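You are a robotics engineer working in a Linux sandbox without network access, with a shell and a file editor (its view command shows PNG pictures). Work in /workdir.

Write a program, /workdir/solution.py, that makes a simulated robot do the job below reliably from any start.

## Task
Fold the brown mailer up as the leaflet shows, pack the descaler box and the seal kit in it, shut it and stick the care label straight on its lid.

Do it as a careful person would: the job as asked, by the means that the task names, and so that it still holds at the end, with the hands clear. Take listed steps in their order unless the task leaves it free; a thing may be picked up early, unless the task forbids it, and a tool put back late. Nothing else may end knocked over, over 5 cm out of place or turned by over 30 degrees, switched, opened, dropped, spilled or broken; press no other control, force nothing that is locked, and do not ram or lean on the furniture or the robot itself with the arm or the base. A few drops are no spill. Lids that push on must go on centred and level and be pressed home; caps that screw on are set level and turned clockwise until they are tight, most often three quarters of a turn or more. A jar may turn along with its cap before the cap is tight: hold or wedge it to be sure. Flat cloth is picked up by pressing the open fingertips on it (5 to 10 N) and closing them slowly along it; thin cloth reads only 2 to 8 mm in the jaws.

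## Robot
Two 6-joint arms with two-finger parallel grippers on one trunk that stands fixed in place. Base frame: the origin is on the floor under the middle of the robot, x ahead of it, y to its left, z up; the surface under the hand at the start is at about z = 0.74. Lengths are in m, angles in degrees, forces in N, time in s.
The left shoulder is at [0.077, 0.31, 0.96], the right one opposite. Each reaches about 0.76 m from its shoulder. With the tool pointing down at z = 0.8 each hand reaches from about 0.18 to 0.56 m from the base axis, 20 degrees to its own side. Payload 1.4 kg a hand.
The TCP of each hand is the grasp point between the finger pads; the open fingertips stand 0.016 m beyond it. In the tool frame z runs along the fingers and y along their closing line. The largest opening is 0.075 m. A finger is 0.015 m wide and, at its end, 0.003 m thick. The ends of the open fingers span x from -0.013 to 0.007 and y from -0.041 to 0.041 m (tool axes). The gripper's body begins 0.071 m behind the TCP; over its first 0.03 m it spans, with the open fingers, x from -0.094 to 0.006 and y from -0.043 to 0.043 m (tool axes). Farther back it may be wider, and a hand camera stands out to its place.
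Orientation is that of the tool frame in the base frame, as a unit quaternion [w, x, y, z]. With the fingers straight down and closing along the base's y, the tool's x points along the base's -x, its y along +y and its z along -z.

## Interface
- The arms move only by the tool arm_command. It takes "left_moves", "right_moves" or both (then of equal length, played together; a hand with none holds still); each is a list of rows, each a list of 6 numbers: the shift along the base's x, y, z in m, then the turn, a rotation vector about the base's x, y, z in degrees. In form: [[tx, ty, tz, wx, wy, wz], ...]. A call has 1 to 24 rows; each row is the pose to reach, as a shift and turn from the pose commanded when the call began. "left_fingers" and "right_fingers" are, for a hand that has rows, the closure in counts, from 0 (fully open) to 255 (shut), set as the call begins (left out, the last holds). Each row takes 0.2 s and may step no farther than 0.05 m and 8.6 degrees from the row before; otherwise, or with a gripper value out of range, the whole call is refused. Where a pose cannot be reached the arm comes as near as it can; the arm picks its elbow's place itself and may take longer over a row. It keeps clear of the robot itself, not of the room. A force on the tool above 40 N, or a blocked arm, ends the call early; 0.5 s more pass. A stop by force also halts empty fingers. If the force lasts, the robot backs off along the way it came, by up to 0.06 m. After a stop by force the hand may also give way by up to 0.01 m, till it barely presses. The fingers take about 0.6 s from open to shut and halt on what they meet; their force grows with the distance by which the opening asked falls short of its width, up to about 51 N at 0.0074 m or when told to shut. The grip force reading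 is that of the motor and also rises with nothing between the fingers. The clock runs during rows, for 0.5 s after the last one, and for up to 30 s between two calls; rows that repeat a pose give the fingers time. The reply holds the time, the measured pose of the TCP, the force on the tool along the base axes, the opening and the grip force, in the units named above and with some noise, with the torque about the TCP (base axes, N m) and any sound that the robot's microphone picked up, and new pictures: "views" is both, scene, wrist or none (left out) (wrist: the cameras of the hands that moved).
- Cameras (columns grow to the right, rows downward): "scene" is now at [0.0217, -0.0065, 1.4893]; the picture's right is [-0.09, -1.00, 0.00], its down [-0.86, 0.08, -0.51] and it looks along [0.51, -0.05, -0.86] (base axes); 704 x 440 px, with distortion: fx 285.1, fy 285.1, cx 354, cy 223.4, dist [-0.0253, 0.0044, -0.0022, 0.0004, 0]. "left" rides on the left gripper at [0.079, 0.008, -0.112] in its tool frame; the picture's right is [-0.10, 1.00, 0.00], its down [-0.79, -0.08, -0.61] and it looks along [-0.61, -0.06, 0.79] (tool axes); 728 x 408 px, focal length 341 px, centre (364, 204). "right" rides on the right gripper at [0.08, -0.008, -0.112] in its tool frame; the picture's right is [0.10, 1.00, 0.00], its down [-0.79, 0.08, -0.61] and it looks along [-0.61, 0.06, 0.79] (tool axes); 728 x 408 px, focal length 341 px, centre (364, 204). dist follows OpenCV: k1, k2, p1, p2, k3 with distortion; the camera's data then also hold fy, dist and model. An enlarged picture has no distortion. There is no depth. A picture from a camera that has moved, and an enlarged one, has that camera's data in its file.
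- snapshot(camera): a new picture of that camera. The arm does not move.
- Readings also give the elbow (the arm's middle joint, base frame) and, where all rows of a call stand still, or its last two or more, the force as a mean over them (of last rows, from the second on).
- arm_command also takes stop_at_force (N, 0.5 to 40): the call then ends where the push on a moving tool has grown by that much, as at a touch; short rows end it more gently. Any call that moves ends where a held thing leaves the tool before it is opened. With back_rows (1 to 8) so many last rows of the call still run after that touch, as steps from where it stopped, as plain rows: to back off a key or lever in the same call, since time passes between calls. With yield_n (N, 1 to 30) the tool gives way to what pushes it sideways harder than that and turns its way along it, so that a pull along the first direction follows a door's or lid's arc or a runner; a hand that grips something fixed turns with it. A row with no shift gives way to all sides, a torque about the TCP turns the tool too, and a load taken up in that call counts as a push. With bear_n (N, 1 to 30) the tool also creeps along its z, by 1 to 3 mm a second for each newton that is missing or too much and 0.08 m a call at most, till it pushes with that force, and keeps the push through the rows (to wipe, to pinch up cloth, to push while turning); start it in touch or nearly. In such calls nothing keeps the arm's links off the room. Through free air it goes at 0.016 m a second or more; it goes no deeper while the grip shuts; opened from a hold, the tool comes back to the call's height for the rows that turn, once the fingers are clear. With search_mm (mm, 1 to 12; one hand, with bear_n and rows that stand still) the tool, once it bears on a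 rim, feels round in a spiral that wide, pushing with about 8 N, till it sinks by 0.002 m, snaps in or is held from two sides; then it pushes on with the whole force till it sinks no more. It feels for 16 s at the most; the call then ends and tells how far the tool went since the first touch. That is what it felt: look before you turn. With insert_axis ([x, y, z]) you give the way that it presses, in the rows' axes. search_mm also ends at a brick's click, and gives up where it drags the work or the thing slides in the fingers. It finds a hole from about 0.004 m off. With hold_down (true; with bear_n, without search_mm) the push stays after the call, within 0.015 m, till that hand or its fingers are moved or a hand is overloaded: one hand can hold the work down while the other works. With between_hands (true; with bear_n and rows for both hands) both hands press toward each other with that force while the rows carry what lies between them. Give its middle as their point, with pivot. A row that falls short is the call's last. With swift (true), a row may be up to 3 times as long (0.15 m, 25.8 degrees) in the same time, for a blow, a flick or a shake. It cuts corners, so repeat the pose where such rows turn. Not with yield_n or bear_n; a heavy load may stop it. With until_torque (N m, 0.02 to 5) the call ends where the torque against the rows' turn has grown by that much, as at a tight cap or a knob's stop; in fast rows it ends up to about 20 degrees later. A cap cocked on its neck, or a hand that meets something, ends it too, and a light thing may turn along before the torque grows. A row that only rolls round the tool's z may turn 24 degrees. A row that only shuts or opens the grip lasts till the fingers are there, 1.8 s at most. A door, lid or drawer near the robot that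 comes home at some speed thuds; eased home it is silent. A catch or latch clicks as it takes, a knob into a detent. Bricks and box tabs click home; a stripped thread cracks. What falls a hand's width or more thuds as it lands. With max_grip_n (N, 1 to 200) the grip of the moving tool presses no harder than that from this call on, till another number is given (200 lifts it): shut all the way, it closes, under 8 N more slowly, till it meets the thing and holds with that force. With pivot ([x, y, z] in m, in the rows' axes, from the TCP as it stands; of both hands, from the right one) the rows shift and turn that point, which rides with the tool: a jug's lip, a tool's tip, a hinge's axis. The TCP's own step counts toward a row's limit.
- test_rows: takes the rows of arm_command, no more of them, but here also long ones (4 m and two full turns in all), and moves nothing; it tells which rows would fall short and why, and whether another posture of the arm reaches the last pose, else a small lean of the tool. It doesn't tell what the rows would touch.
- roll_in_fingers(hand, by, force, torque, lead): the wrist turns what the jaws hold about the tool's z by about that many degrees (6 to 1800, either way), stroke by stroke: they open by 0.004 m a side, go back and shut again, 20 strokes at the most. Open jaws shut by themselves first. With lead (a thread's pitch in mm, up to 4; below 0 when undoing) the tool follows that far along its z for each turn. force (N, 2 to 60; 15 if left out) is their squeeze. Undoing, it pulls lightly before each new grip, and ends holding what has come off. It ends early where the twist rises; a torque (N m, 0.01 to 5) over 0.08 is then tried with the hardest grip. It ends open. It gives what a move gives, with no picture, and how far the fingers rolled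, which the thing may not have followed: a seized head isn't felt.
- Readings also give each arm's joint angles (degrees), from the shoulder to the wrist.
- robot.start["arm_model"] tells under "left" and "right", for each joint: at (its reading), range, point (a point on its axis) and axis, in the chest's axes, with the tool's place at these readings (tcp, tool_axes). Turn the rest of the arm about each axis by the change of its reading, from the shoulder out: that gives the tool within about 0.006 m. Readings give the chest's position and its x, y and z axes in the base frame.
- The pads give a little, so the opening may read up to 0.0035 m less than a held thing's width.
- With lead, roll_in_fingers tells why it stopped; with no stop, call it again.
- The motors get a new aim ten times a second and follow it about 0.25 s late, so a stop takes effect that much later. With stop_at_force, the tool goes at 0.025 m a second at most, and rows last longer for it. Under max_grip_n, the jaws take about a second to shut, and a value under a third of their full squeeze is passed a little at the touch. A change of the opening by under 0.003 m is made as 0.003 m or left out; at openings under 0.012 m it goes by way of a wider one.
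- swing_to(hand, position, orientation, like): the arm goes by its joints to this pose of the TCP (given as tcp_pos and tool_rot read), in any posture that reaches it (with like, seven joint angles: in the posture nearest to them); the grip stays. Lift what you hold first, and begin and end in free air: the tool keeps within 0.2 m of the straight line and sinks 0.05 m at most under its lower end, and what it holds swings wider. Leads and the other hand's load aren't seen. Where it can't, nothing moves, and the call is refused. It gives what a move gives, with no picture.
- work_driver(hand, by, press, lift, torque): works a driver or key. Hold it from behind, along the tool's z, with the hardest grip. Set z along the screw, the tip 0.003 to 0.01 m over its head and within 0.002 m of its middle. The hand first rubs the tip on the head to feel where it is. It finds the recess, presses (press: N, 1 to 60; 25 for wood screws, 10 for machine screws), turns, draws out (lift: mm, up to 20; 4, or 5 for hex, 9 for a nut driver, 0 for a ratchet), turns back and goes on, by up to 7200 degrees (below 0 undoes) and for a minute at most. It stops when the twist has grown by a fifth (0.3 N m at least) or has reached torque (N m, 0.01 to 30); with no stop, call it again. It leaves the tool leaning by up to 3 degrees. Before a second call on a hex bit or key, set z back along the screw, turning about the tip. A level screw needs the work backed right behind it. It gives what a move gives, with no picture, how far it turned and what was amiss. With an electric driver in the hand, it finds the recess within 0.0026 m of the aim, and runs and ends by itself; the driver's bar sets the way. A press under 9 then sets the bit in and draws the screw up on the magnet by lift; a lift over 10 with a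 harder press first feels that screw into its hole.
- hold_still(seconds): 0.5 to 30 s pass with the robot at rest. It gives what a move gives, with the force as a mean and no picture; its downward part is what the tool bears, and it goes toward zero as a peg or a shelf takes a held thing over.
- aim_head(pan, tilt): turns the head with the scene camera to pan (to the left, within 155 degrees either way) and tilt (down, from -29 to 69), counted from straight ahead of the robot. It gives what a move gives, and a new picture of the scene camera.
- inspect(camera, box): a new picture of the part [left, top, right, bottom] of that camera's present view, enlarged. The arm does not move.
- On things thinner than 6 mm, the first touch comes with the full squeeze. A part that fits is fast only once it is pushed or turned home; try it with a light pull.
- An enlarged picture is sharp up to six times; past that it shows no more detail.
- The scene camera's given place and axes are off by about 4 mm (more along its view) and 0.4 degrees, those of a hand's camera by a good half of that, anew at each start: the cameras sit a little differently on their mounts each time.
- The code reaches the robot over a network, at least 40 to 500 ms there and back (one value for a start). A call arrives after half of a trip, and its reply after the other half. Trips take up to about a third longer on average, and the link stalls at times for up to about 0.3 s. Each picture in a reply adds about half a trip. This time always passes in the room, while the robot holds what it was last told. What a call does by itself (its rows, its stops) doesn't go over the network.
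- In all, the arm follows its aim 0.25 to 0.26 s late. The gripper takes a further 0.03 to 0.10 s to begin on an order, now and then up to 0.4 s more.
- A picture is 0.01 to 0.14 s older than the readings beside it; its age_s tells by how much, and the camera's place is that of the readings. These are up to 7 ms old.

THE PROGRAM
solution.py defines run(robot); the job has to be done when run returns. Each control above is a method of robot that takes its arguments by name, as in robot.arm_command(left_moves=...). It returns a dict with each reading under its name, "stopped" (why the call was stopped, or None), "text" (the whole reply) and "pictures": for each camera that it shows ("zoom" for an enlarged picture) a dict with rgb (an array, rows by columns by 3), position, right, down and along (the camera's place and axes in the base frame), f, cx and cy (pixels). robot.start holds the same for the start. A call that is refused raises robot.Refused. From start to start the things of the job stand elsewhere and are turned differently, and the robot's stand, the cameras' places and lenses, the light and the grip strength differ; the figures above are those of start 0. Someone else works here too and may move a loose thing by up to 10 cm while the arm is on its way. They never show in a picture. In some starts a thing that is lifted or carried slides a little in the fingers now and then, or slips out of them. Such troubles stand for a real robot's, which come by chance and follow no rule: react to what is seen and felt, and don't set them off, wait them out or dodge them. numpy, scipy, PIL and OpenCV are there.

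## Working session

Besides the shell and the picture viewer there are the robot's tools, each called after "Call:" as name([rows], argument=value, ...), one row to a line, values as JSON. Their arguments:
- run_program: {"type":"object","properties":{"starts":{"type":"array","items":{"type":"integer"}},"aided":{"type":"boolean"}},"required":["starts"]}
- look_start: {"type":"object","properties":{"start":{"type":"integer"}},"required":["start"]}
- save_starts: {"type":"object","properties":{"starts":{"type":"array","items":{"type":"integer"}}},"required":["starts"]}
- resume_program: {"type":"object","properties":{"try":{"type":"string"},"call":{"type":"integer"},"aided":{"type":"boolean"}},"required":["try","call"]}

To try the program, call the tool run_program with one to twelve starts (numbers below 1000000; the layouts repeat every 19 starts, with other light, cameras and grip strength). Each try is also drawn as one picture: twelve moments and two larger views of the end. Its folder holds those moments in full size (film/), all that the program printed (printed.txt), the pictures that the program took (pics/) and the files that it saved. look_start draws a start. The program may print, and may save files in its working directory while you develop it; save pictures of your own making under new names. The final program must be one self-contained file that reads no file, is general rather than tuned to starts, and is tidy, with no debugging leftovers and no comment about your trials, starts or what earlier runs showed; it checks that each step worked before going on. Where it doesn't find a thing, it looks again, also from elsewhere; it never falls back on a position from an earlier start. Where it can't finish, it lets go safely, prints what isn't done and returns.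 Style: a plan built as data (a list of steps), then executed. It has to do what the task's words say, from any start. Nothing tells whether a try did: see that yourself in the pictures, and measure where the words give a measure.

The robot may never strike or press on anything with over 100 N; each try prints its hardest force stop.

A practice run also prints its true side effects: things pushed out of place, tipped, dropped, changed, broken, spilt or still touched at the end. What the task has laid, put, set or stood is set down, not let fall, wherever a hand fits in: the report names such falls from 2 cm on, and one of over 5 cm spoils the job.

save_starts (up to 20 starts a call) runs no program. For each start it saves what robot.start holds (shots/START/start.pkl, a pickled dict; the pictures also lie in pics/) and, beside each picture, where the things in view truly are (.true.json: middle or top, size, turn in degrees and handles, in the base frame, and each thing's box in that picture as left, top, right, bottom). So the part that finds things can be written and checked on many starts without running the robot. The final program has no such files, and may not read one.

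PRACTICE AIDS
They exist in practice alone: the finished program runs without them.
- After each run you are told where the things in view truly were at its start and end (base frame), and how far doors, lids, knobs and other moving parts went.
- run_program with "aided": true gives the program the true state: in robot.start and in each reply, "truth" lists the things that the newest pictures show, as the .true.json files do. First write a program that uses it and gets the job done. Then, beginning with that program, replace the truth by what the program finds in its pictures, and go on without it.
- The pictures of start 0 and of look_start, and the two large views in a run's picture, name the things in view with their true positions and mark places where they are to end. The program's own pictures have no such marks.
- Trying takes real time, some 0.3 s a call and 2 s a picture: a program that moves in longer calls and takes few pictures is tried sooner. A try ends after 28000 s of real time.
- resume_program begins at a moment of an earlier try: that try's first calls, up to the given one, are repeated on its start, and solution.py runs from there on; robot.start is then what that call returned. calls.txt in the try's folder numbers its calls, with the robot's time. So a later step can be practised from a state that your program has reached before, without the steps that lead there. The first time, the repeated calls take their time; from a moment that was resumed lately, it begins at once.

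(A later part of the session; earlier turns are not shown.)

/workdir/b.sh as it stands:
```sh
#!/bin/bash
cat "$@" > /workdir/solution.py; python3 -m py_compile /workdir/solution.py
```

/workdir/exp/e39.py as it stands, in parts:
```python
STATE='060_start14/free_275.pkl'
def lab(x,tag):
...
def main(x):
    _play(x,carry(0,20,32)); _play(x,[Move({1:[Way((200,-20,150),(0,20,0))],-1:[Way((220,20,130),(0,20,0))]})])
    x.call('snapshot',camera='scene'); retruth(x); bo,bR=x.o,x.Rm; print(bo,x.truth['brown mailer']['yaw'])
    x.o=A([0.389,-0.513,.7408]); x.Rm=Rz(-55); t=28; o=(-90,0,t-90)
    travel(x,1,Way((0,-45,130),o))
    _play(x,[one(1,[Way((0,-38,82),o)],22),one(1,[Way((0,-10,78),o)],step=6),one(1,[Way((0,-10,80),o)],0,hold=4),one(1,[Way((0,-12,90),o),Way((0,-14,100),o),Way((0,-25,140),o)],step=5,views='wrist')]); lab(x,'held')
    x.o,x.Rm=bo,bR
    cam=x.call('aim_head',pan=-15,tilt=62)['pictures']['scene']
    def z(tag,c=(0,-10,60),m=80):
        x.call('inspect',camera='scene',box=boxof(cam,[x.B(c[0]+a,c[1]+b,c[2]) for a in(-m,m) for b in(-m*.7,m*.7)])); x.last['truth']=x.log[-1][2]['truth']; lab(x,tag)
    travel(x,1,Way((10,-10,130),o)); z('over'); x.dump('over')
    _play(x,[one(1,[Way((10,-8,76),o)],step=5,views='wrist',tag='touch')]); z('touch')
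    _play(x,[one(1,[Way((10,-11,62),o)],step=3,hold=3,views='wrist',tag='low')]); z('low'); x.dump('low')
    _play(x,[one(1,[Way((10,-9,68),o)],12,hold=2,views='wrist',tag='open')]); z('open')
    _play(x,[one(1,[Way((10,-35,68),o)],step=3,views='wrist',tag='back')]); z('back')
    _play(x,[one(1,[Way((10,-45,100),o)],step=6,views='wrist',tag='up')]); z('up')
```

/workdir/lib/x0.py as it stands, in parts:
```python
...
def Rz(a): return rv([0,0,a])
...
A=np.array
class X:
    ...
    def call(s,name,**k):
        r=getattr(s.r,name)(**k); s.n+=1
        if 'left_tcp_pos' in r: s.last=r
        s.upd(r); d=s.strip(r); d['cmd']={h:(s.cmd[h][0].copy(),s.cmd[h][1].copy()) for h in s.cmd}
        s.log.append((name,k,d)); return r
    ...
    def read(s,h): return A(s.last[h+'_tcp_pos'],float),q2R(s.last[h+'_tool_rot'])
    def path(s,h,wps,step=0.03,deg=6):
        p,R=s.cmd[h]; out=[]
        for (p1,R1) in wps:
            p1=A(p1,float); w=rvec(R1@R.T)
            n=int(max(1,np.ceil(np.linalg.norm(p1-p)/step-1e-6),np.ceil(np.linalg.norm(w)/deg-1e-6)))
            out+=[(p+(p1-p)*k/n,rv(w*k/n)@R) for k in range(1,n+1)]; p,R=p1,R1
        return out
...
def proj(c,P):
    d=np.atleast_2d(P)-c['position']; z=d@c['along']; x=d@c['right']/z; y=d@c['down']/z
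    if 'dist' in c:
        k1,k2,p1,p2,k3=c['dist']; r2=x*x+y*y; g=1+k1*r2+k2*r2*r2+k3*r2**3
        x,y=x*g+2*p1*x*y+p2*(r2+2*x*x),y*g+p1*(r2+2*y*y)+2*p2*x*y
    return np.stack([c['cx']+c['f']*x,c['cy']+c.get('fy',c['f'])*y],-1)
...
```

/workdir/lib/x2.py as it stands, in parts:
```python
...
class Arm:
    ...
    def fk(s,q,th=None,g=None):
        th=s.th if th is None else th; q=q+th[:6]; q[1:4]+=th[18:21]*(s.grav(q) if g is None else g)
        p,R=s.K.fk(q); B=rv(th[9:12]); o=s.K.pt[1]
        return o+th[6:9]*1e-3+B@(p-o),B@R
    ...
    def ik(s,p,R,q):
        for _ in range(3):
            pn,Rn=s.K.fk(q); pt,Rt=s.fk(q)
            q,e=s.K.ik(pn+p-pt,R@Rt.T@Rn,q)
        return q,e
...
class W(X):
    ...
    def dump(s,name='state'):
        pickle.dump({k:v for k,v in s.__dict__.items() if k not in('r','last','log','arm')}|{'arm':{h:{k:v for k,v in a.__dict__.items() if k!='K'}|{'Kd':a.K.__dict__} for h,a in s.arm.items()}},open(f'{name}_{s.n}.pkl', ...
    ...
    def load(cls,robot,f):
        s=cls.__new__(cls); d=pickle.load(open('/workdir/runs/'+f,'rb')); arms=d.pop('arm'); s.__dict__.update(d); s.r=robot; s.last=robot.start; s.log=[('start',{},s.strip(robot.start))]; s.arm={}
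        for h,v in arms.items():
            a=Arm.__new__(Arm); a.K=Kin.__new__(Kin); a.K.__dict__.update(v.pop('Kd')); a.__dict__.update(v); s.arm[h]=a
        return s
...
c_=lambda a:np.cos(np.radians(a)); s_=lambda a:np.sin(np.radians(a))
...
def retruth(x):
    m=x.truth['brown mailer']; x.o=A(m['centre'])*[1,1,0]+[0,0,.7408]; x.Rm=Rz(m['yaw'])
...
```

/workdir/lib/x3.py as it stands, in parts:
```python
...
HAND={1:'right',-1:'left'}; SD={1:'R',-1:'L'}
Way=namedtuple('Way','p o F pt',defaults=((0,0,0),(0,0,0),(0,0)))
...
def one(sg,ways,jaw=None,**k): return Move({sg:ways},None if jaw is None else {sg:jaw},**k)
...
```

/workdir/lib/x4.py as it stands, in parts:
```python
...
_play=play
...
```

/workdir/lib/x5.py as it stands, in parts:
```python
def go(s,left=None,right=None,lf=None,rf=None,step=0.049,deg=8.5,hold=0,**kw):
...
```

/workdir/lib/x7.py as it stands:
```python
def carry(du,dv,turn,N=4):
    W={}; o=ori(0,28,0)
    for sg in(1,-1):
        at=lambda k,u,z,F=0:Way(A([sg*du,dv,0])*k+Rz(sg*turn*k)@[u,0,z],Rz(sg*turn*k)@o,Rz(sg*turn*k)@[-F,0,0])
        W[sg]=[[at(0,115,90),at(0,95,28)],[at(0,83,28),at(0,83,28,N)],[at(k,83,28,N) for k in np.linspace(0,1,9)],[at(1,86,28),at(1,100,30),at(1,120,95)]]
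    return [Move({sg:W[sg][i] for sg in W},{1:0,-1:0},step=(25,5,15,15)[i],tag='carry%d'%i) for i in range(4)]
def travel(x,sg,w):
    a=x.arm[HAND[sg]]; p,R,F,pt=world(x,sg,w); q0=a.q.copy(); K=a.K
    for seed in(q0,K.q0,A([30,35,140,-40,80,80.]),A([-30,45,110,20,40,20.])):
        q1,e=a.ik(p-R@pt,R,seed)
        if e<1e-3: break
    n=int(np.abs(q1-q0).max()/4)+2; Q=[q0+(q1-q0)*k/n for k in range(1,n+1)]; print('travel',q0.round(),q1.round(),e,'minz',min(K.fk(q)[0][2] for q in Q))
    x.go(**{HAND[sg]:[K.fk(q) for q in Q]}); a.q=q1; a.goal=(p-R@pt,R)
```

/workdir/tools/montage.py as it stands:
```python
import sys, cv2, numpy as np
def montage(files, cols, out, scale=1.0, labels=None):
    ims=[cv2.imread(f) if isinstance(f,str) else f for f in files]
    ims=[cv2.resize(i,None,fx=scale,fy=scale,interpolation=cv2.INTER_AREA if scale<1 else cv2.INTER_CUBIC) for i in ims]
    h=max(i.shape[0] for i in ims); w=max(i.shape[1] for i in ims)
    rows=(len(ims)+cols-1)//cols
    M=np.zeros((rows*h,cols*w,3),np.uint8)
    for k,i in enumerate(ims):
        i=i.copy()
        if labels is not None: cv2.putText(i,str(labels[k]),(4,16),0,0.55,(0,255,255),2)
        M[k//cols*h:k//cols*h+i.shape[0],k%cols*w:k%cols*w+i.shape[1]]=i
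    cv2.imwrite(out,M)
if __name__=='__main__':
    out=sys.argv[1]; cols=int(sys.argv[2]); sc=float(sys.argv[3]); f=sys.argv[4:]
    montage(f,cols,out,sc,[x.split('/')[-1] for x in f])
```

```bash
cd /workdir && head -12 runs/064_start14/printed.txt; python3 tools/montage.py scratch/m.png 4 0.6 $(ls runs/064_start14/pics/*.png | grep -v scene | tail -12)
```

```text
#276 carry0 r[96 -1 29]e[ 1 -1  1] l[-95  -2  27]e[ 0 -2 -1] 
#277 carry1 r[81 -2 30]e[-2 -2  2] l[-81  -1  29]e[ 2 -1  1] 
#278 carry2 r[68 62 29]e[-3 -2  1] l[-72 -24  29]e[-1  0  1] 
#279 carry3 r[102  83  97]e[1 0 2] l[-103  -46   94]e[-1 -2 -1] 
[ 0.386  -0.106   0.7408] -90.0
travel [-12.  21.  99.  63.  69. -10.] [-65.  46.  85.  64.  29. -17.] 8.20313642103869e-06 minz 0.8795600585990635
    held [(array([  1., -14., 130.]), -55.0, 24, [0.86, 0.881])] 0.0001
travel [-62.  43.  88.  60.  28. -11.] [ 43.   2. 164. -42. 126. 116.] 3.024591466479963e-06 minz 0.8033425663279815
    over [(array([ 13.,   1., 120.]), -90.0, 31, [0.848, 0.872])] 0.0001
#291 touch r[10 -8 76]e[0 0 0] 
    touch [(array([11.,  3., 68.]), -90.0, 22, [0.798, 0.818])] 0.0001
#293 low r[ 10 -10  64]e[0 1 2]  @[-33   6   1] 26 t0
```

View /workdir/scratch/m.png

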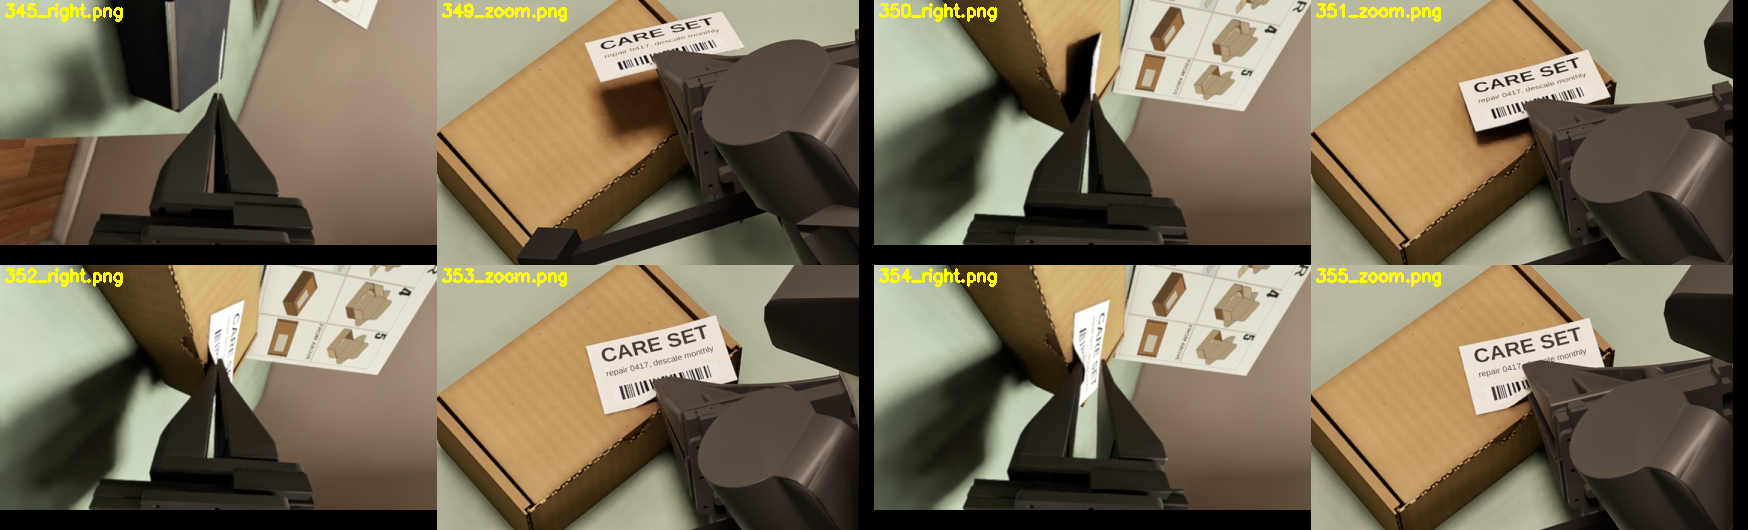

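```bash
cd /workdir && python3 - <<'E'
s=open('lib/x7.py').read()
s=s.replace("    x.go(**{HAND[sg]:[K.fk(q) for q in Q]})","    z0=min(K.fk(q0)[0][2],K.fk(q1)[0][2]); P=[K.fk(q) for q in Q]; P=[(A([p_[0],p_[1],max(p_[2],z0)]),R_) for p_,R_ in P]; print('ikerr',max(K.ik(*pp,q)[1] for pp,q in zip(P,Q)))\n    x.go(**{HAND[sg]:P})")
open('lib/x7.py','w').write(s)
s=open('exp/e39.py').read()
s=s.replace("x.call('snapshot',camera='scene'); retruth(x)","x.call('aim_head',pan=-15,tilt=62); retruth(x)").replace("_play(x,carry(0,20,32))","_play(x,carry(0,30,35))").replace("t=28","t=33")
s=s.replace("Way((10,-8,76),o)","Way((10,-6,78),o)")
s+="""    _play(x,[one(1,[Way((10,-45,130),o)])]); x.dump('up')
    def dab(u,v,N=4): return [Way((u,v,66),(0,15,-15)),Way((u,v,60.5),(0,15,-15),(0,0,-N)),Way((u,v,60.5),(0,15,-15),(0,0,-N)),Way((u,v,66),(0,15,-15))]
    travel(x,1,Way((120,0,130),(0,15,-15))); z('free')
    _play(x,[one(1,[Way((10,5,90),(0,15,-15))],0)]+[one(1,dab(10+u,v),step=12) for u,v in((0,8),(0,-15),(28,-14),(28,14),(-28,14),(-28,-14))]+[one(1,[Way((120,0,130),(0,15,-15))])]); z('dabbed')
"""
open('exp/e39.py','w').write(s)
E
./b.sh lib/x[0-7].py exp/e39.py
```

```text
(no output)
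```

Call:
resume_program(try="060_start14", call=275, aided=true)

```text
start 14: the program crashed; ended at 683 s after 3 calls; force stops 0; side effects: cs box right side is still touched; cs box left side is still touched; picture: runs/065_start14/film.png
truly, at the start (base frame, m): brown mailer middle [0.319, -0.082, 0.741], turned -91.0 degrees; descaler box middle [0.352, 0.183, 0.757], turned -109.0 degrees; brown mailer inside top [0.323, -0.082, 0.742], turned -91.0 degrees; seal kit middle [0.433, 0.159, 0.757], turned -104.0 degrees; care label middle [0.389, -0.513, 0.815], turned -55.0 degrees; brown mailer right inner wall middle [0.316, -0.253, 0.741], turned to -0.0 degrees (shut 90.0, open 0.0); brown mailer right wall top middle [0.316, -0.223, 0.741], turned to -0.0 degrees (shut 90.0, open 0.0); brown mailer right outer wall middle [0.317, -0.192, 0.741], turned to -0.0 degrees (shut 90.0, open 0.0); brown mailer right front ear middle [0.244, -0.178, 0.741], turned to -0.0 degrees (shut 90.0, open 0.0); brown mailer right back ear middle [0.39, -0.181, 0.741], turned to 0.0 degrees (shut 90.0, open 0.0); trim ring middle [0.481, 0.39, 0.758], turned -90.0 degrees; trim ring middle [0.481, 0.32, 0.758], turned -90.0 degrees; brown mailer right lid wing middle [0.467, -0.178, 0.741], turned to 0.0 degrees (shut 90.0, open 0.0); brown mailer front wall middle [0.245, -0.08, 0.741], turned to 0.0 degrees (shut 90.0, open 0.0); brown mailer back wall middle [0.394, -0.083, 0.741], turned to -0.0 degrees (shut 90.0, open 0.0); panel dial middle [0.529, 0.39, 0.756], turned -90.0 degrees
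truly, at the end (base frame, m): care label middle [0.389, -0.513, 0.815], turned -55.0 degrees; brown mailer left outer wall middle [0.37, -0.036, 0.77], turned to 90.4 degrees (shut 90.0, open 0.0); brown mailer right outer wall middle [0.462, -0.169, 0.77], turned to 90.4 degrees (shut 90.0, open 0.0); brown mailer left inner wall middle [0.373, -0.041, 0.771], turned to 90.8 degrees (shut 90.0, open 0.0); brown mailer right inner wall middle [0.459, -0.165, 0.771], turned to 89.2 degrees (shut 90.0, open 0.0); brown mailer right wall top middle [0.46, -0.167, 0.799], turned to 90.1 degrees (shut 90.0, open 0.0); brown mailer left wall top middle [0.372, -0.039, 0.799], turned to 88.4 degrees (shut 90.0, open 0.0); brown mailer right lid wing middle [0.456, -0.16, 0.776], turned to 98.0 degrees (shut 90.0, open 0.0); brown mailer right front ear middle [0.438, -0.182, 0.768], turned to 90.2 degrees (shut 90.0, open 0.0); brown mailer left front ear middle [0.35, -0.053, 0.768], turned to 90.0 degrees (shut 90.0, open 0.0); brown mailer lid middle [0.416, -0.103, 0.797], turned to 91.5 degrees (shut 90.0, open 0.0); brown mailer tuck flap middle [0.379, -0.128, 0.769], turned to 88.1 degrees (shut 90.0, open 0.0); brown mailer front wall middle [0.378, -0.129, 0.77], turned to 89.3 degrees (shut 90.0, open 0.0); brown mailer back wall middle [0.454, -0.077, 0.77], turned to 91.1 degrees (shut 90.0, open 0.0); care set board middle [0.401, 0.19, 0.744], turned -98.0 degrees; label feeder middle [0.438, -0.478, 0.777], turned -55.0 degrees
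truly, parts that move: brown mailer right inner wall turns from 90 (shut) to 0 (open) degrees: -0 at the start, -0 to 89.2 on the way, 89.2 at the end; brown mailer right wall top turns from 90 (shut) to 0 (open) degrees: -0 at the start, -0 to 90.1 on the way, 90.1 at the end; brown mailer right outer wall turns from 90 (shut) to 0 (open) degrees: -0 at the start, -0 to 90.4 on the way, 90.4 at the end; brown mailer right front ear turns from 90 (shut) to 0 (open) degrees: -0 at the start, -0 to 90.2 on the way, 90.2 at the end; brown mailer right back ear turns from 90 (shut) to 0 (open) degrees: 0 at the start, 0 to 0 on the way, 0 at the end; brown mailer right lid wing turns from 90 (shut) to 0 (open) degrees: 0 at the start, 0 to 98 on the way, 98 at the end; brown mailer front wall turns from 90 (shut) to 0 (open) degrees: 0 at the start, 0 to 89.3 on the way, 89.3 at the end; brown mailer back wall turns from 90 (shut) to 0 (open) degrees: -0 at the start, -0 to 91.1 on the way, 91.1 at the end
#276 carry0 r[96  0 29]e[1 0 1] l[-94  -1  27]e[ 1 -1 -1] 
#277 carry1 r[81 -2 30]e[-2 -2  2] l[-82  -3  28]e[ 1 -3  0] 
#278 carry2 r[65 75 29]e[-3 -3  1] l[-70 -18  28]e[-2 -1  0] 
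end call 278 real 6
Traceback (most recent call last):
  File "solution.py", line 312, in run
    try: main(x)
         ~~~~^^^
  File "solution.py", line 634, in main
    _play(x,carry(0,30,35)); _play(x,[Move({1:[Way((200,-20,150),(0,20,0))],-1:[Way((220,20,130),(0,20,0))]})])
    ~~~~~^^^^^^^^^^^^^^^^^^
  File "solution.py", line 343, in play
    if e>2e-3: raise RuntimeError(f'IK {m["tag"]} {sg} {x.toB(p).round()} {q.round()}')
               ^^^^^^^^^^^^^^^^^^^^^^^^^^^^^^^^^^^^^^^^^^^^^^^^^^^^^^^^^^^^^^^^^^^^^^^^
RuntimeError: IK carry3 1 [101. 101.  96.] [  6.  71.  31.  88.  64. -30.]
```

```bash
cd /workdir && head -10 runs/065_start14/printed.txt; python3 tools/montage.py scratch/m.png 4 0.6 $(ls runs/065_start14/pics/*.png | grep -v scene | tail -12)
```

```text
#276 carry0 r[96  0 29]e[1 0 1] l[-94  -1  27]e[ 1 -1 -1] 
#277 carry1 r[81 -2 30]e[-2 -2  2] l[-82  -3  28]e[ 1 -3  0] 
#278 carry2 r[65 75 29]e[-3 -3  1] l[-70 -18  28]e[-2 -1  0] 
end call 278 real 6
Traceback (most recent call last):
  File "solution.py", line 312, in runls: cannot access 'runs/065_start14/pics/*.png': No such file or directory
Traceback (most recent call last):
  File "/workdir/tools/montage.py", line 15, in <module>
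    montage(f,cols,out,sc,[x.split('/')[-1] for x in f])
    ~~~~~~~^^^^^^^^^^^^^^^^^^^^^^^^^^^^^^^^^^^^^^^^^^^^^
  File "/workdir/tools/montage.py", line 5, in montage
    h=max(i.shape[0] for i in ims); w=max(i.shape[1] for i in ims)
ValueError: max() iterable argument is empty
```

View /workdir/scratch/m.png

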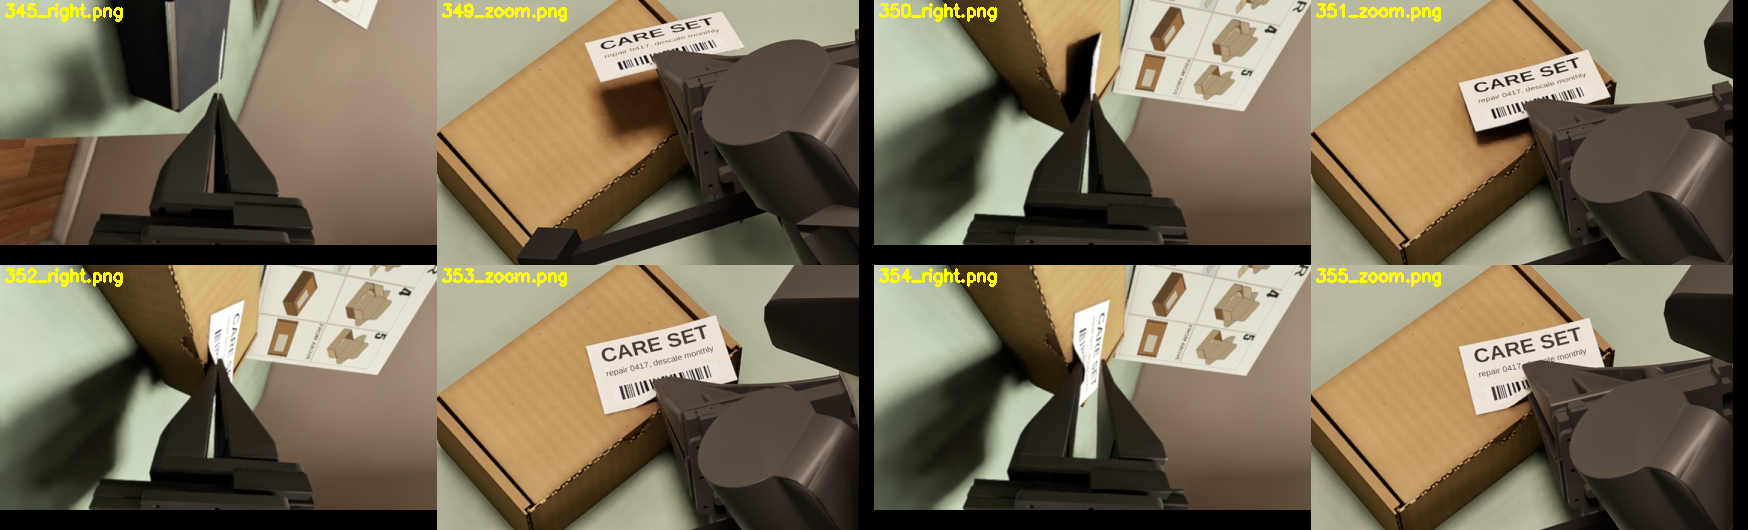

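```bash
cd /workdir && sed -i 's/o=ori(0,28,0)/o=ori(0,26,-18)/; s/Rz(sg\*turn\*k)@o,/Rz(sg*turn*k*.5)@o,/' lib/x7.py && ./b.sh lib/x[0-7].py exp/e39.py
```

```text
(no output)
```

Call:
resume_program(try="060_start14", call=275, aided=true)

```text
start 14: the program crashed; ended at 713 s after 17 calls; force stops 0; side effects: cs label is still touched; picture: runs/066_start14/film.png
truly, at the start (base frame, m): brown mailer middle [0.319, -0.082, 0.741], turned -91.0 degrees; descaler box middle [0.352, 0.183, 0.757], turned -109.0 degrees; brown mailer inside top [0.323, -0.082, 0.742], turned -91.0 degrees; seal kit middle [0.433, 0.159, 0.757], turned -104.0 degrees; care label middle [0.389, -0.513, 0.815], turned -55.0 degrees; brown mailer right inner wall middle [0.316, -0.253, 0.741], turned to -0.0 degrees (shut 90.0, open 0.0); brown mailer right wall top middle [0.316, -0.223, 0.741], turned to -0.0 degrees (shut 90.0, open 0.0); brown mailer right outer wall middle [0.317, -0.192, 0.741], turned to -0.0 degrees (shut 90.0, open 0.0); brown mailer right front ear middle [0.244, -0.178, 0.741], turned to -0.0 degrees (shut 90.0, open 0.0); brown mailer right back ear middle [0.39, -0.181, 0.741], turned to 0.0 degrees (shut 90.0, open 0.0); trim ring middle [0.481, 0.39, 0.758], turned -90.0 degrees; trim ring middle [0.481, 0.32, 0.758], turned -90.0 degrees; brown mailer right lid wing middle [0.467, -0.178, 0.741], turned to 0.0 degrees (shut 90.0, open 0.0); brown mailer front wall middle [0.245, -0.08, 0.741], turned to 0.0 degrees (shut 90.0, open 0.0); brown mailer back wall middle [0.394, -0.083, 0.741], turned to -0.0 degrees (shut 90.0, open 0.0); panel dial middle [0.529, 0.39, 0.756], turned -90.0 degrees
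truly, at the end (base frame, m): brown mailer middle [0.415, -0.101, 0.741], turned -58.0 degrees; care label middle [0.39, -0.116, 0.808], turned -90.0 degrees; brown mailer front wall middle [0.376, -0.126, 0.77], turned to 89.4 degrees (shut 90.0, open 0.0); brown mailer tuck flap middle [0.378, -0.125, 0.769], turned to 88.1 degrees (shut 90.0, open 0.0); brown mailer lid middle [0.415, -0.101, 0.797], turned to 91.5 degrees (shut 90.0, open 0.0); brown mailer left wall top middle [0.373, -0.035, 0.799], turned to 88.4 degrees (shut 90.0, open 0.0); brown mailer left front ear middle [0.351, -0.049, 0.768], turned to 90.0 degrees (shut 90.0, open 0.0); brown mailer left lid wing middle [0.379, -0.042, 0.776], turned to 97.9 degrees (shut 90.0, open 0.0); brown mailer left inner wall middle [0.375, -0.037, 0.771], turned to 90.9 degrees (shut 90.0, open 0.0); brown mailer left outer wall middle [0.372, -0.033, 0.77], turned to 89.6 degrees (shut 90.0, open 0.0); brown mailer right wall top middle [0.457, -0.168, 0.799], turned to 90.1 degrees (shut 90.0, open 0.0); brown mailer right lid wing middle [0.453, -0.16, 0.776], turned to 97.9 degrees (shut 90.0, open 0.0); brown mailer back wall middle [0.454, -0.077, 0.77], turned to 91.1 degrees (shut 90.0, open 0.0); brown mailer right front ear middle [0.435, -0.182, 0.768], turned to 90.0 degrees (shut 90.0, open 0.0); brown mailer right inner wall middle [0.456, -0.166, 0.771], turned to 89.2 degrees (shut 90.0, open 0.0); brown mailer right outer wall middle [0.458, -0.17, 0.77], turned to 89.6 degrees (shut 90.0, open 0.0)
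truly, parts that move: brown mailer right inner wall turns from 90 (shut) to 0 (open) degrees: -0 at the start, -0 to 89.2 on the way, 89.2 at the end; brown mailer right wall top turns from 90 (shut) to 0 (open) degrees: -0 at the start, -0 to 90.1 on the way, 90.1 at the end; brown mailer right outer wall turns from 90 (shut) to 0 (open) degrees: -0 at the start, -0 to 90.4 on the way, 89.6 at the end; brown mailer right front ear turns from 90 (shut) to 0 (open) degrees: -0 at the start, -0 to 90 on the way, 90 at the end; brown mailer right back ear turns from 90 (shut) to 0 (open) degrees: 0 at the start, 0 to 0 on the way, 0 at the end; brown mailer right lid wing turns from 90 (shut) to 0 (open) degrees: 0 at the start, 0 to 98 on the way, 97.9 at the end; brown mailer front wall turns from 90 (shut) to 0 (open) degrees: 0 at the start, 0 to 89.4 on the way, 89.4 at the end; brown mailer back wall turns from 90 (shut) to 0 (open) degrees: -0 at the start, -0 to 91.1 on the way, 91.1 at the end
#276 carry0 r[96 -1 29]e[ 1 -1  1] l[-94  -1  28]e[ 1 -1  0] 
#277 carry1 r[82 -1 29]e[-1 -1  1] l[-81  -2  28]e[ 2 -2  0] 
#278 carry2 r[66 73 28]e[-2 -5  0] l[-74 -16  27]e[-6  2 -1] 
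#279 carry3 r[98 97 95]e[ 0 -1  0] l[-98 -41  94]e[ 0 -2 -1] 
[ 0.386  -0.106   0.7408] -90.0
travel [-12.  21.  99.  63.  69. -10.] [-64.  43.  87.  61.  33. -12.] 5.934296100401508e-06 minz 0.8808594945124695
ikerr 0.0
    held [(array([  0., -15., 127.]), -55.0, 35, [0.853, 0.881])] 0.0001
travel [-61.  40.  89.  58.  33.  -8.] [ 41.  -2. 161. -29. 122. 118.] 0.0011868762979607536 minz 0.825037829015224
ikerr 9.220954633703757e-06
    over [(array([ 10.,   2., 122.]), -89.0, 36, [0.848, 0.876])] 0.0001
#291 touch r[12 -7 76]e[ 2 -1 -2]  @[-5 29  1] 32 t0
    touch [(array([10.,  4., 68.]), -90.0, 26, [0.797, 0.819])] 0.0001
end call 292 real 28
Traceback (most recent call last):
  File "solution.py", line 312, in run
    try: main(x)
         ~~~~^^^
  File "solution.py", line 645, in main
    _play(x,[one(1,[Way((10,-11,62),o)],step=3,hold=3,views='wrist',tag='low')]); z('low'); x.dump('low')
    ~~~~~^^^^^^^^^^^^^^^^^^^^^^^^^^^^^^^^^^^^^^^^^^^^^^^^^^^^^^^^^^^^^^^^^^^^^^^
  File "solution.py", line 343, in play
    if e>2e-3: raise RuntimeError(f'IK {m["tag"]} {sg} {x.toB(p).round()} {q.round()}')
               ^^^^^^^^^^^^^^^^^^^^^^^^^^^^^^^^^^^^^^^^^^^^^^^^^^^^^^^^^^^^^^^^^^^^^^^^
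RuntimeError: IK low 1 [ 10. -24.  71.] [ 41.  25. 164. -59. 123. 118.]
```

```bash
cd /workdir && ls runs/066_start14/*.pkl && python3 - <<'E'
s=open('exp/e39.py').read()
a=s.index("    _play(x,carry"); b=s.index("    cam=x.call('aim_head'")
s=s[:a]+"    t=33; o=(-90,0,t-90); x.o=A([.415,-.101,.7408]); x.Rm=Rz(-58)\n"+s[b:]
import glob
s=s.replace('060_start14/free_275.pkl',glob.glob('runs/066_start14/over_*.pkl')[0][5:])
open('exp/e40.py','w').write(s)
E
./b.sh lib/x[0-7].py exp/e40.py
```

```text
runs/066_start14/log.pkl
runs/066_start14/over_290.pkl
runs/066_start14/state_292.pkl
```

Call:
resume_program(try="066_start14", call=290, aided=true)

```text
start 14: the program ran to its end; ended at 753 s after 26 calls; force stops 0; side effects: none; picture: runs/067_start14/film.png
truly, at the start (base frame, m): brown mailer middle [0.319, -0.082, 0.741], turned -91.0 degrees; descaler box middle [0.352, 0.183, 0.757], turned -109.0 degrees; brown mailer inside top [0.323, -0.082, 0.742], turned -91.0 degrees; seal kit middle [0.433, 0.159, 0.757], turned -104.0 degrees; care label middle [0.389, -0.513, 0.815], turned -55.0 degrees; brown mailer right inner wall middle [0.316, -0.253, 0.741], turned to -0.0 degrees (shut 90.0, open 0.0); brown mailer right wall top middle [0.316, -0.223, 0.741], turned to -0.0 degrees (shut 90.0, open 0.0); brown mailer right outer wall middle [0.317, -0.192, 0.741], turned to -0.0 degrees (shut 90.0, open 0.0); brown mailer right front ear middle [0.244, -0.178, 0.741], turned to -0.0 degrees (shut 90.0, open 0.0); brown mailer right back ear middle [0.39, -0.181, 0.741], turned to 0.0 degrees (shut 90.0, open 0.0); trim ring middle [0.481, 0.39, 0.758], turned -90.0 degrees; trim ring middle [0.481, 0.32, 0.758],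 turned -90.0 degrees; brown mailer right lid wing middle [0.467, -0.178, 0.741], turned to 0.0 degrees (shut 90.0, open 0.0); brown mailer front wall middle [0.245, -0.08, 0.741], turned to 0.0 degrees (shut 90.0, open 0.0); brown mailer back wall middle [0.394, -0.083, 0.741], turned to -0.0 degrees (shut 90.0, open 0.0); panel dial middle [0.529, 0.39, 0.756], turned -90.0 degrees
truly, at the end (base frame, m): care label middle [0.374, -0.135, 0.799], turned -33.0 degrees; brown mailer right wall top middle [0.431, -0.175, 0.799], turned to 90.1 degrees (shut 90.0, open 0.0); brown mailer right outer wall middle [0.433, -0.176, 0.77], turned to 89.6 degrees (shut 90.0, open 0.0); brown mailer right lid wing middle [0.424, -0.169, 0.776], turned to 97.9 degrees (shut 90.0, open 0.0); brown mailer right inner wall middle [0.429, -0.174, 0.771], turned to 89.2 degrees (shut 90.0, open 0.0); brown mailer right front ear middle [0.416, -0.197, 0.768], turned to 89.9 degrees (shut 90.0, open 0.0); care set board middle [0.401, 0.19, 0.744], turned -98.0 degrees; brown mailer lid middle [0.365, -0.132, 0.797], turned to 91.5 degrees (shut 90.0, open 0.0); brown mailer tuck flap middle [0.341, -0.169, 0.77], turned to 88.0 degrees (shut 90.0, open 0.0); brown mailer front wall middle [0.34, -0.171, 0.77], turned to 89.4 degrees (shut 90.0, open 0.0); brown mailer back wall middle [0.39, -0.094, 0.77], turned to 90.8 degrees (shut 90.0, open 0.0); brown mailer left wall top middle [0.299, -0.089, 0.799], turned to 88.4 degrees (shut 90.0, open 0.0); brown mailer left lid wing middle [0.307, -0.094, 0.776], turned to 97.9 degrees (shut 90.0, open 0.0); brown mailer left inner wall middle [0.301, -0.091, 0.771], turned to 90.9 degrees (shut 90.0, open 0.0); brown mailer left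 front ear middle [0.285, -0.112, 0.768], turned to 89.8 degrees (shut 90.0, open 0.0); brown mailer left outer wall middle [0.297, -0.088, 0.77], turned to 89.6 degrees (shut 90.0, open 0.0)
truly, parts that move: brown mailer right inner wall turns from 90 (shut) to 0 (open) degrees: -0 at the start, -0 to 89.2 on the way, 89.2 at the end; brown mailer right wall top turns from 90 (shut) to 0 (open) degrees: -0 at the start, -0 to 90.1 on the way, 90.1 at the end; brown mailer right outer wall turns from 90 (shut) to 0 (open) degrees: -0 at the start, -0 to 90.4 on the way, 89.6 at the end; brown mailer right front ear turns from 90 (shut) to 0 (open) degrees: -0 at the start, -0 to 89.9 on the way, 89.9 at the end; brown mailer right back ear turns from 90 (shut) to 0 (open) degrees: 0 at the start, 0 to 0 on the way, 0 at the end; brown mailer right lid wing turns from 90 (shut) to 0 (open) degrees: 0 at the start, 0 to 98 on the way, 97.9 at the end; brown mailer front wall turns from 90 (shut) to 0 (open) degrees: 0 at the start, 0 to 89.4 on the way, 89.4 at the end; brown mailer back wall turns from 90 (shut) to 0 (open) degrees: -0 at the start, -0 to 91.2 on the way, 90.8 at the end
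travel [ 41.  -2. 161. -29. 122. 118.] [ 15.   7. 154. -38.  75.  83.] 1.918347416025131e-06 minz 0.877084032067679
ikerr 4.878163125836054e-06
    over [(array([ 10.,   1., 121.]), -58.0, 35, [0.847, 0.875])] 0.0001
#294 touch r[11 -7 76]e[ 1 -1 -2] 
    touch [(array([11.,  6., 69.]), -58.0, 23, [0.799, 0.82])] 0.0001
#296 low r[ 10 -10  64]e[0 1 2] 
    low [(array([10.,  3., 62.]), -58.0, 2, [0.797, 0.807])] 0.0001
#298 open r[10 -9 68]e[0 0 0] 
    open [(array([10.,  1., 62.]), -57.0, 3, [0.797, 0.806])] 0.012
#300 back r[ 11 -35  69]e[1 0 1]  @[ -1 -29   1] 12 t0
    back [(array([  8., -24.,  62.]), -46.0, 2, [0.797, 0.807])] 0.012
#302 up r[ 10 -47 100]e[ 0 -2  0] lid=69 tuck=104 @[ -1 -50   1] 24 t0
    up [(array([  6., -40.,  80.]), -34.0, 21, [0.807, 0.834])] 0.012
travel [ 12.   0. 161. -38.  72.  81.] [  6.  37.  77.  57.  69. -20.] 4.731446160758506e-06 minz 0.8605280215136976
ikerr 8.159991865486785e-06
    free [(array([  6., -40.,  75.]), -34.0, 21, [0.807, 0.824])] 0.012
    dabbed [(array([  7., -53.,  59.]), -33.0, 2, [0.797, 0.8])] 0.0
end call 316 real 24
```

```bash
cd /workdir && head -8 runs/067_start14/printed.txt; rm scratch/m.png; python3 tools/montage.py scratch/m.png 4 0.6 $(ls runs/067_start14/pics/*.png | grep -v scene | tail -12)
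```

```text
travel [ 41.  -2. 161. -29. 122. 118.] [ 15.   7. 154. -38.  75.  83.] 1.918347416025131e-06 minz 0.877084032067679
ikerr 4.878163125836054e-06
    over [(array([ 10.,   1., 121.]), -58.0, 35, [0.847, 0.875])] 0.0001
#294 touch r[11 -7 76]e[ 1 -1 -2] 
    touch [(array([11.,  6., 69.]), -58.0, 23, [0.799, 0.82])] 0.0001
#296 low r[ 10 -10  64]e[0 1 2] 
    low [(array([10.,  3., 62.]), -58.0, 2, [0.797, 0.807])] 0.0001
#298 open r[10 -9 68]e[0 0 0] 
```

View /workdir/scratch/m.png

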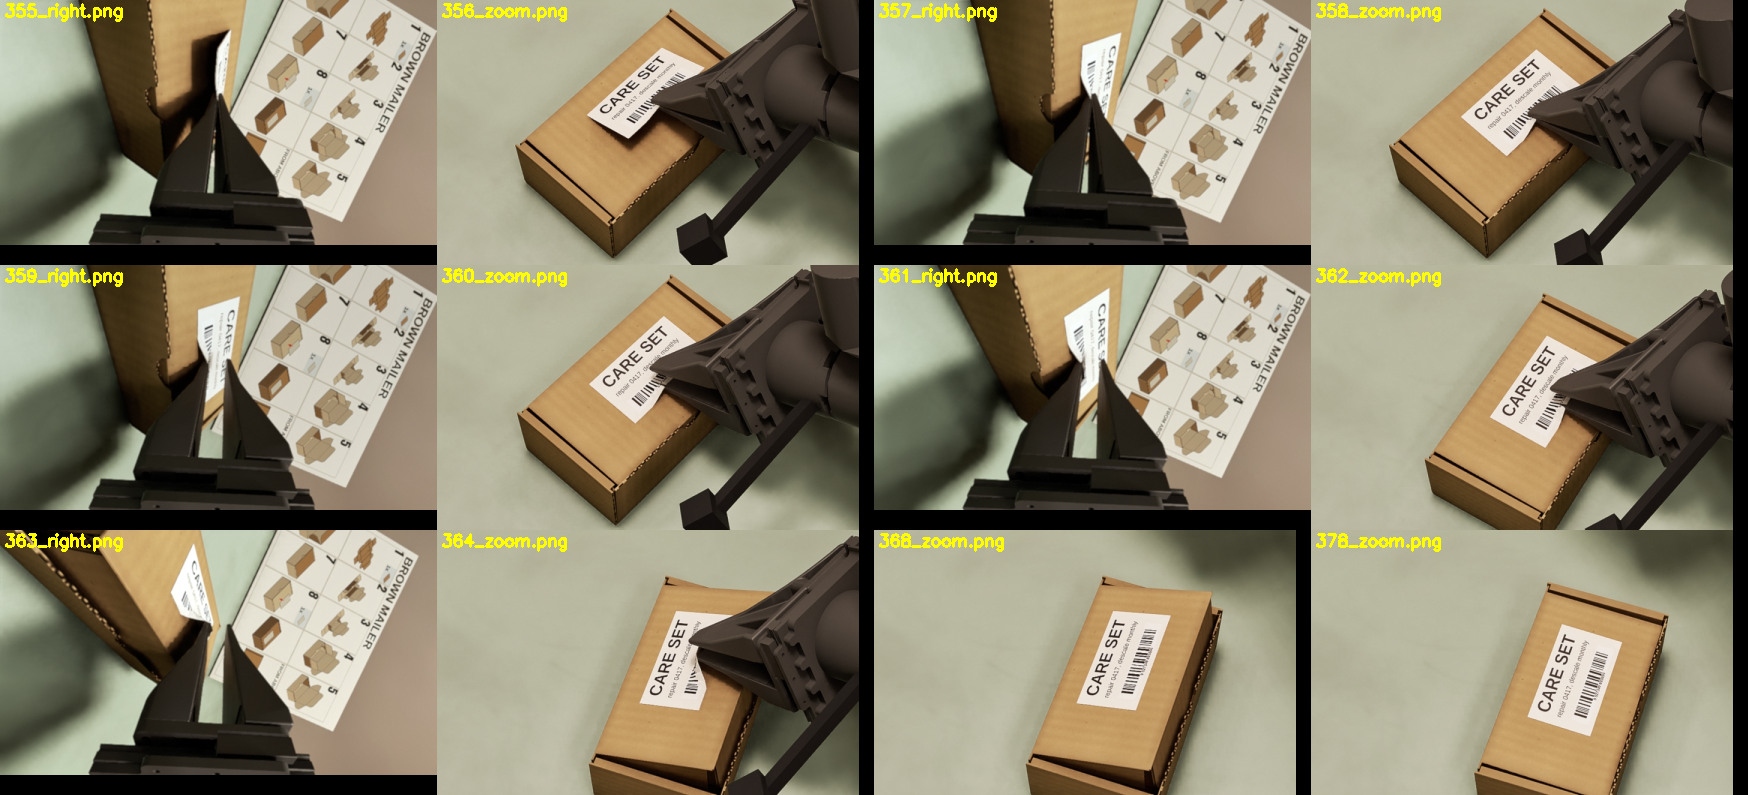

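```bash
cd /workdir
cat > scratch/top.py <<'E'
import sys,glob,json,pickle
src=''.join(open(f'/workdir/lib/x{i}.py').read() for i in range(2)); exec(src)
sys.path.insert(0,'/workdir/tools'); from montage import montage
ims=[]
for s in range(19):
    st=pickle.load(open(f'/workdir/shots/{s}/start.pkl','rb')); c=st['pictures']['scene']; res=.003
    X_,Y_=np.meshgrid(np.arange(.85,.13,-res),np.arange(.65,-.65,-res),indexing='ij'); u=proj(c,np.c_[X_.ravel(),Y_.ravel(),np.full(X_.size,.74)]).astype(np.float32).reshape(*X_.shape,2)-.5
    im=cv2.remap(c['rgb'],u[...,0],u[...,1],cv2.INTER_LINEAR)[...,::-1].copy()
    for xx in(.2,.4,.6): cv2.line(im,(0,int((.85-xx)/res)),(6,int((.85-xx)/res)),(0,0,255))
    for yy in(-.4,-.2,0,.2,.4): cv2.line(im,(int((.65-yy)/res),240),(int((.65-yy)/res),232),(0,0,255))
    ims.append(im)
montage(ims,4,'/workdir/scratch/m.png',1.0,list(range(19)))
E
python3 scratch/top.py
```

```text
(no output)
```

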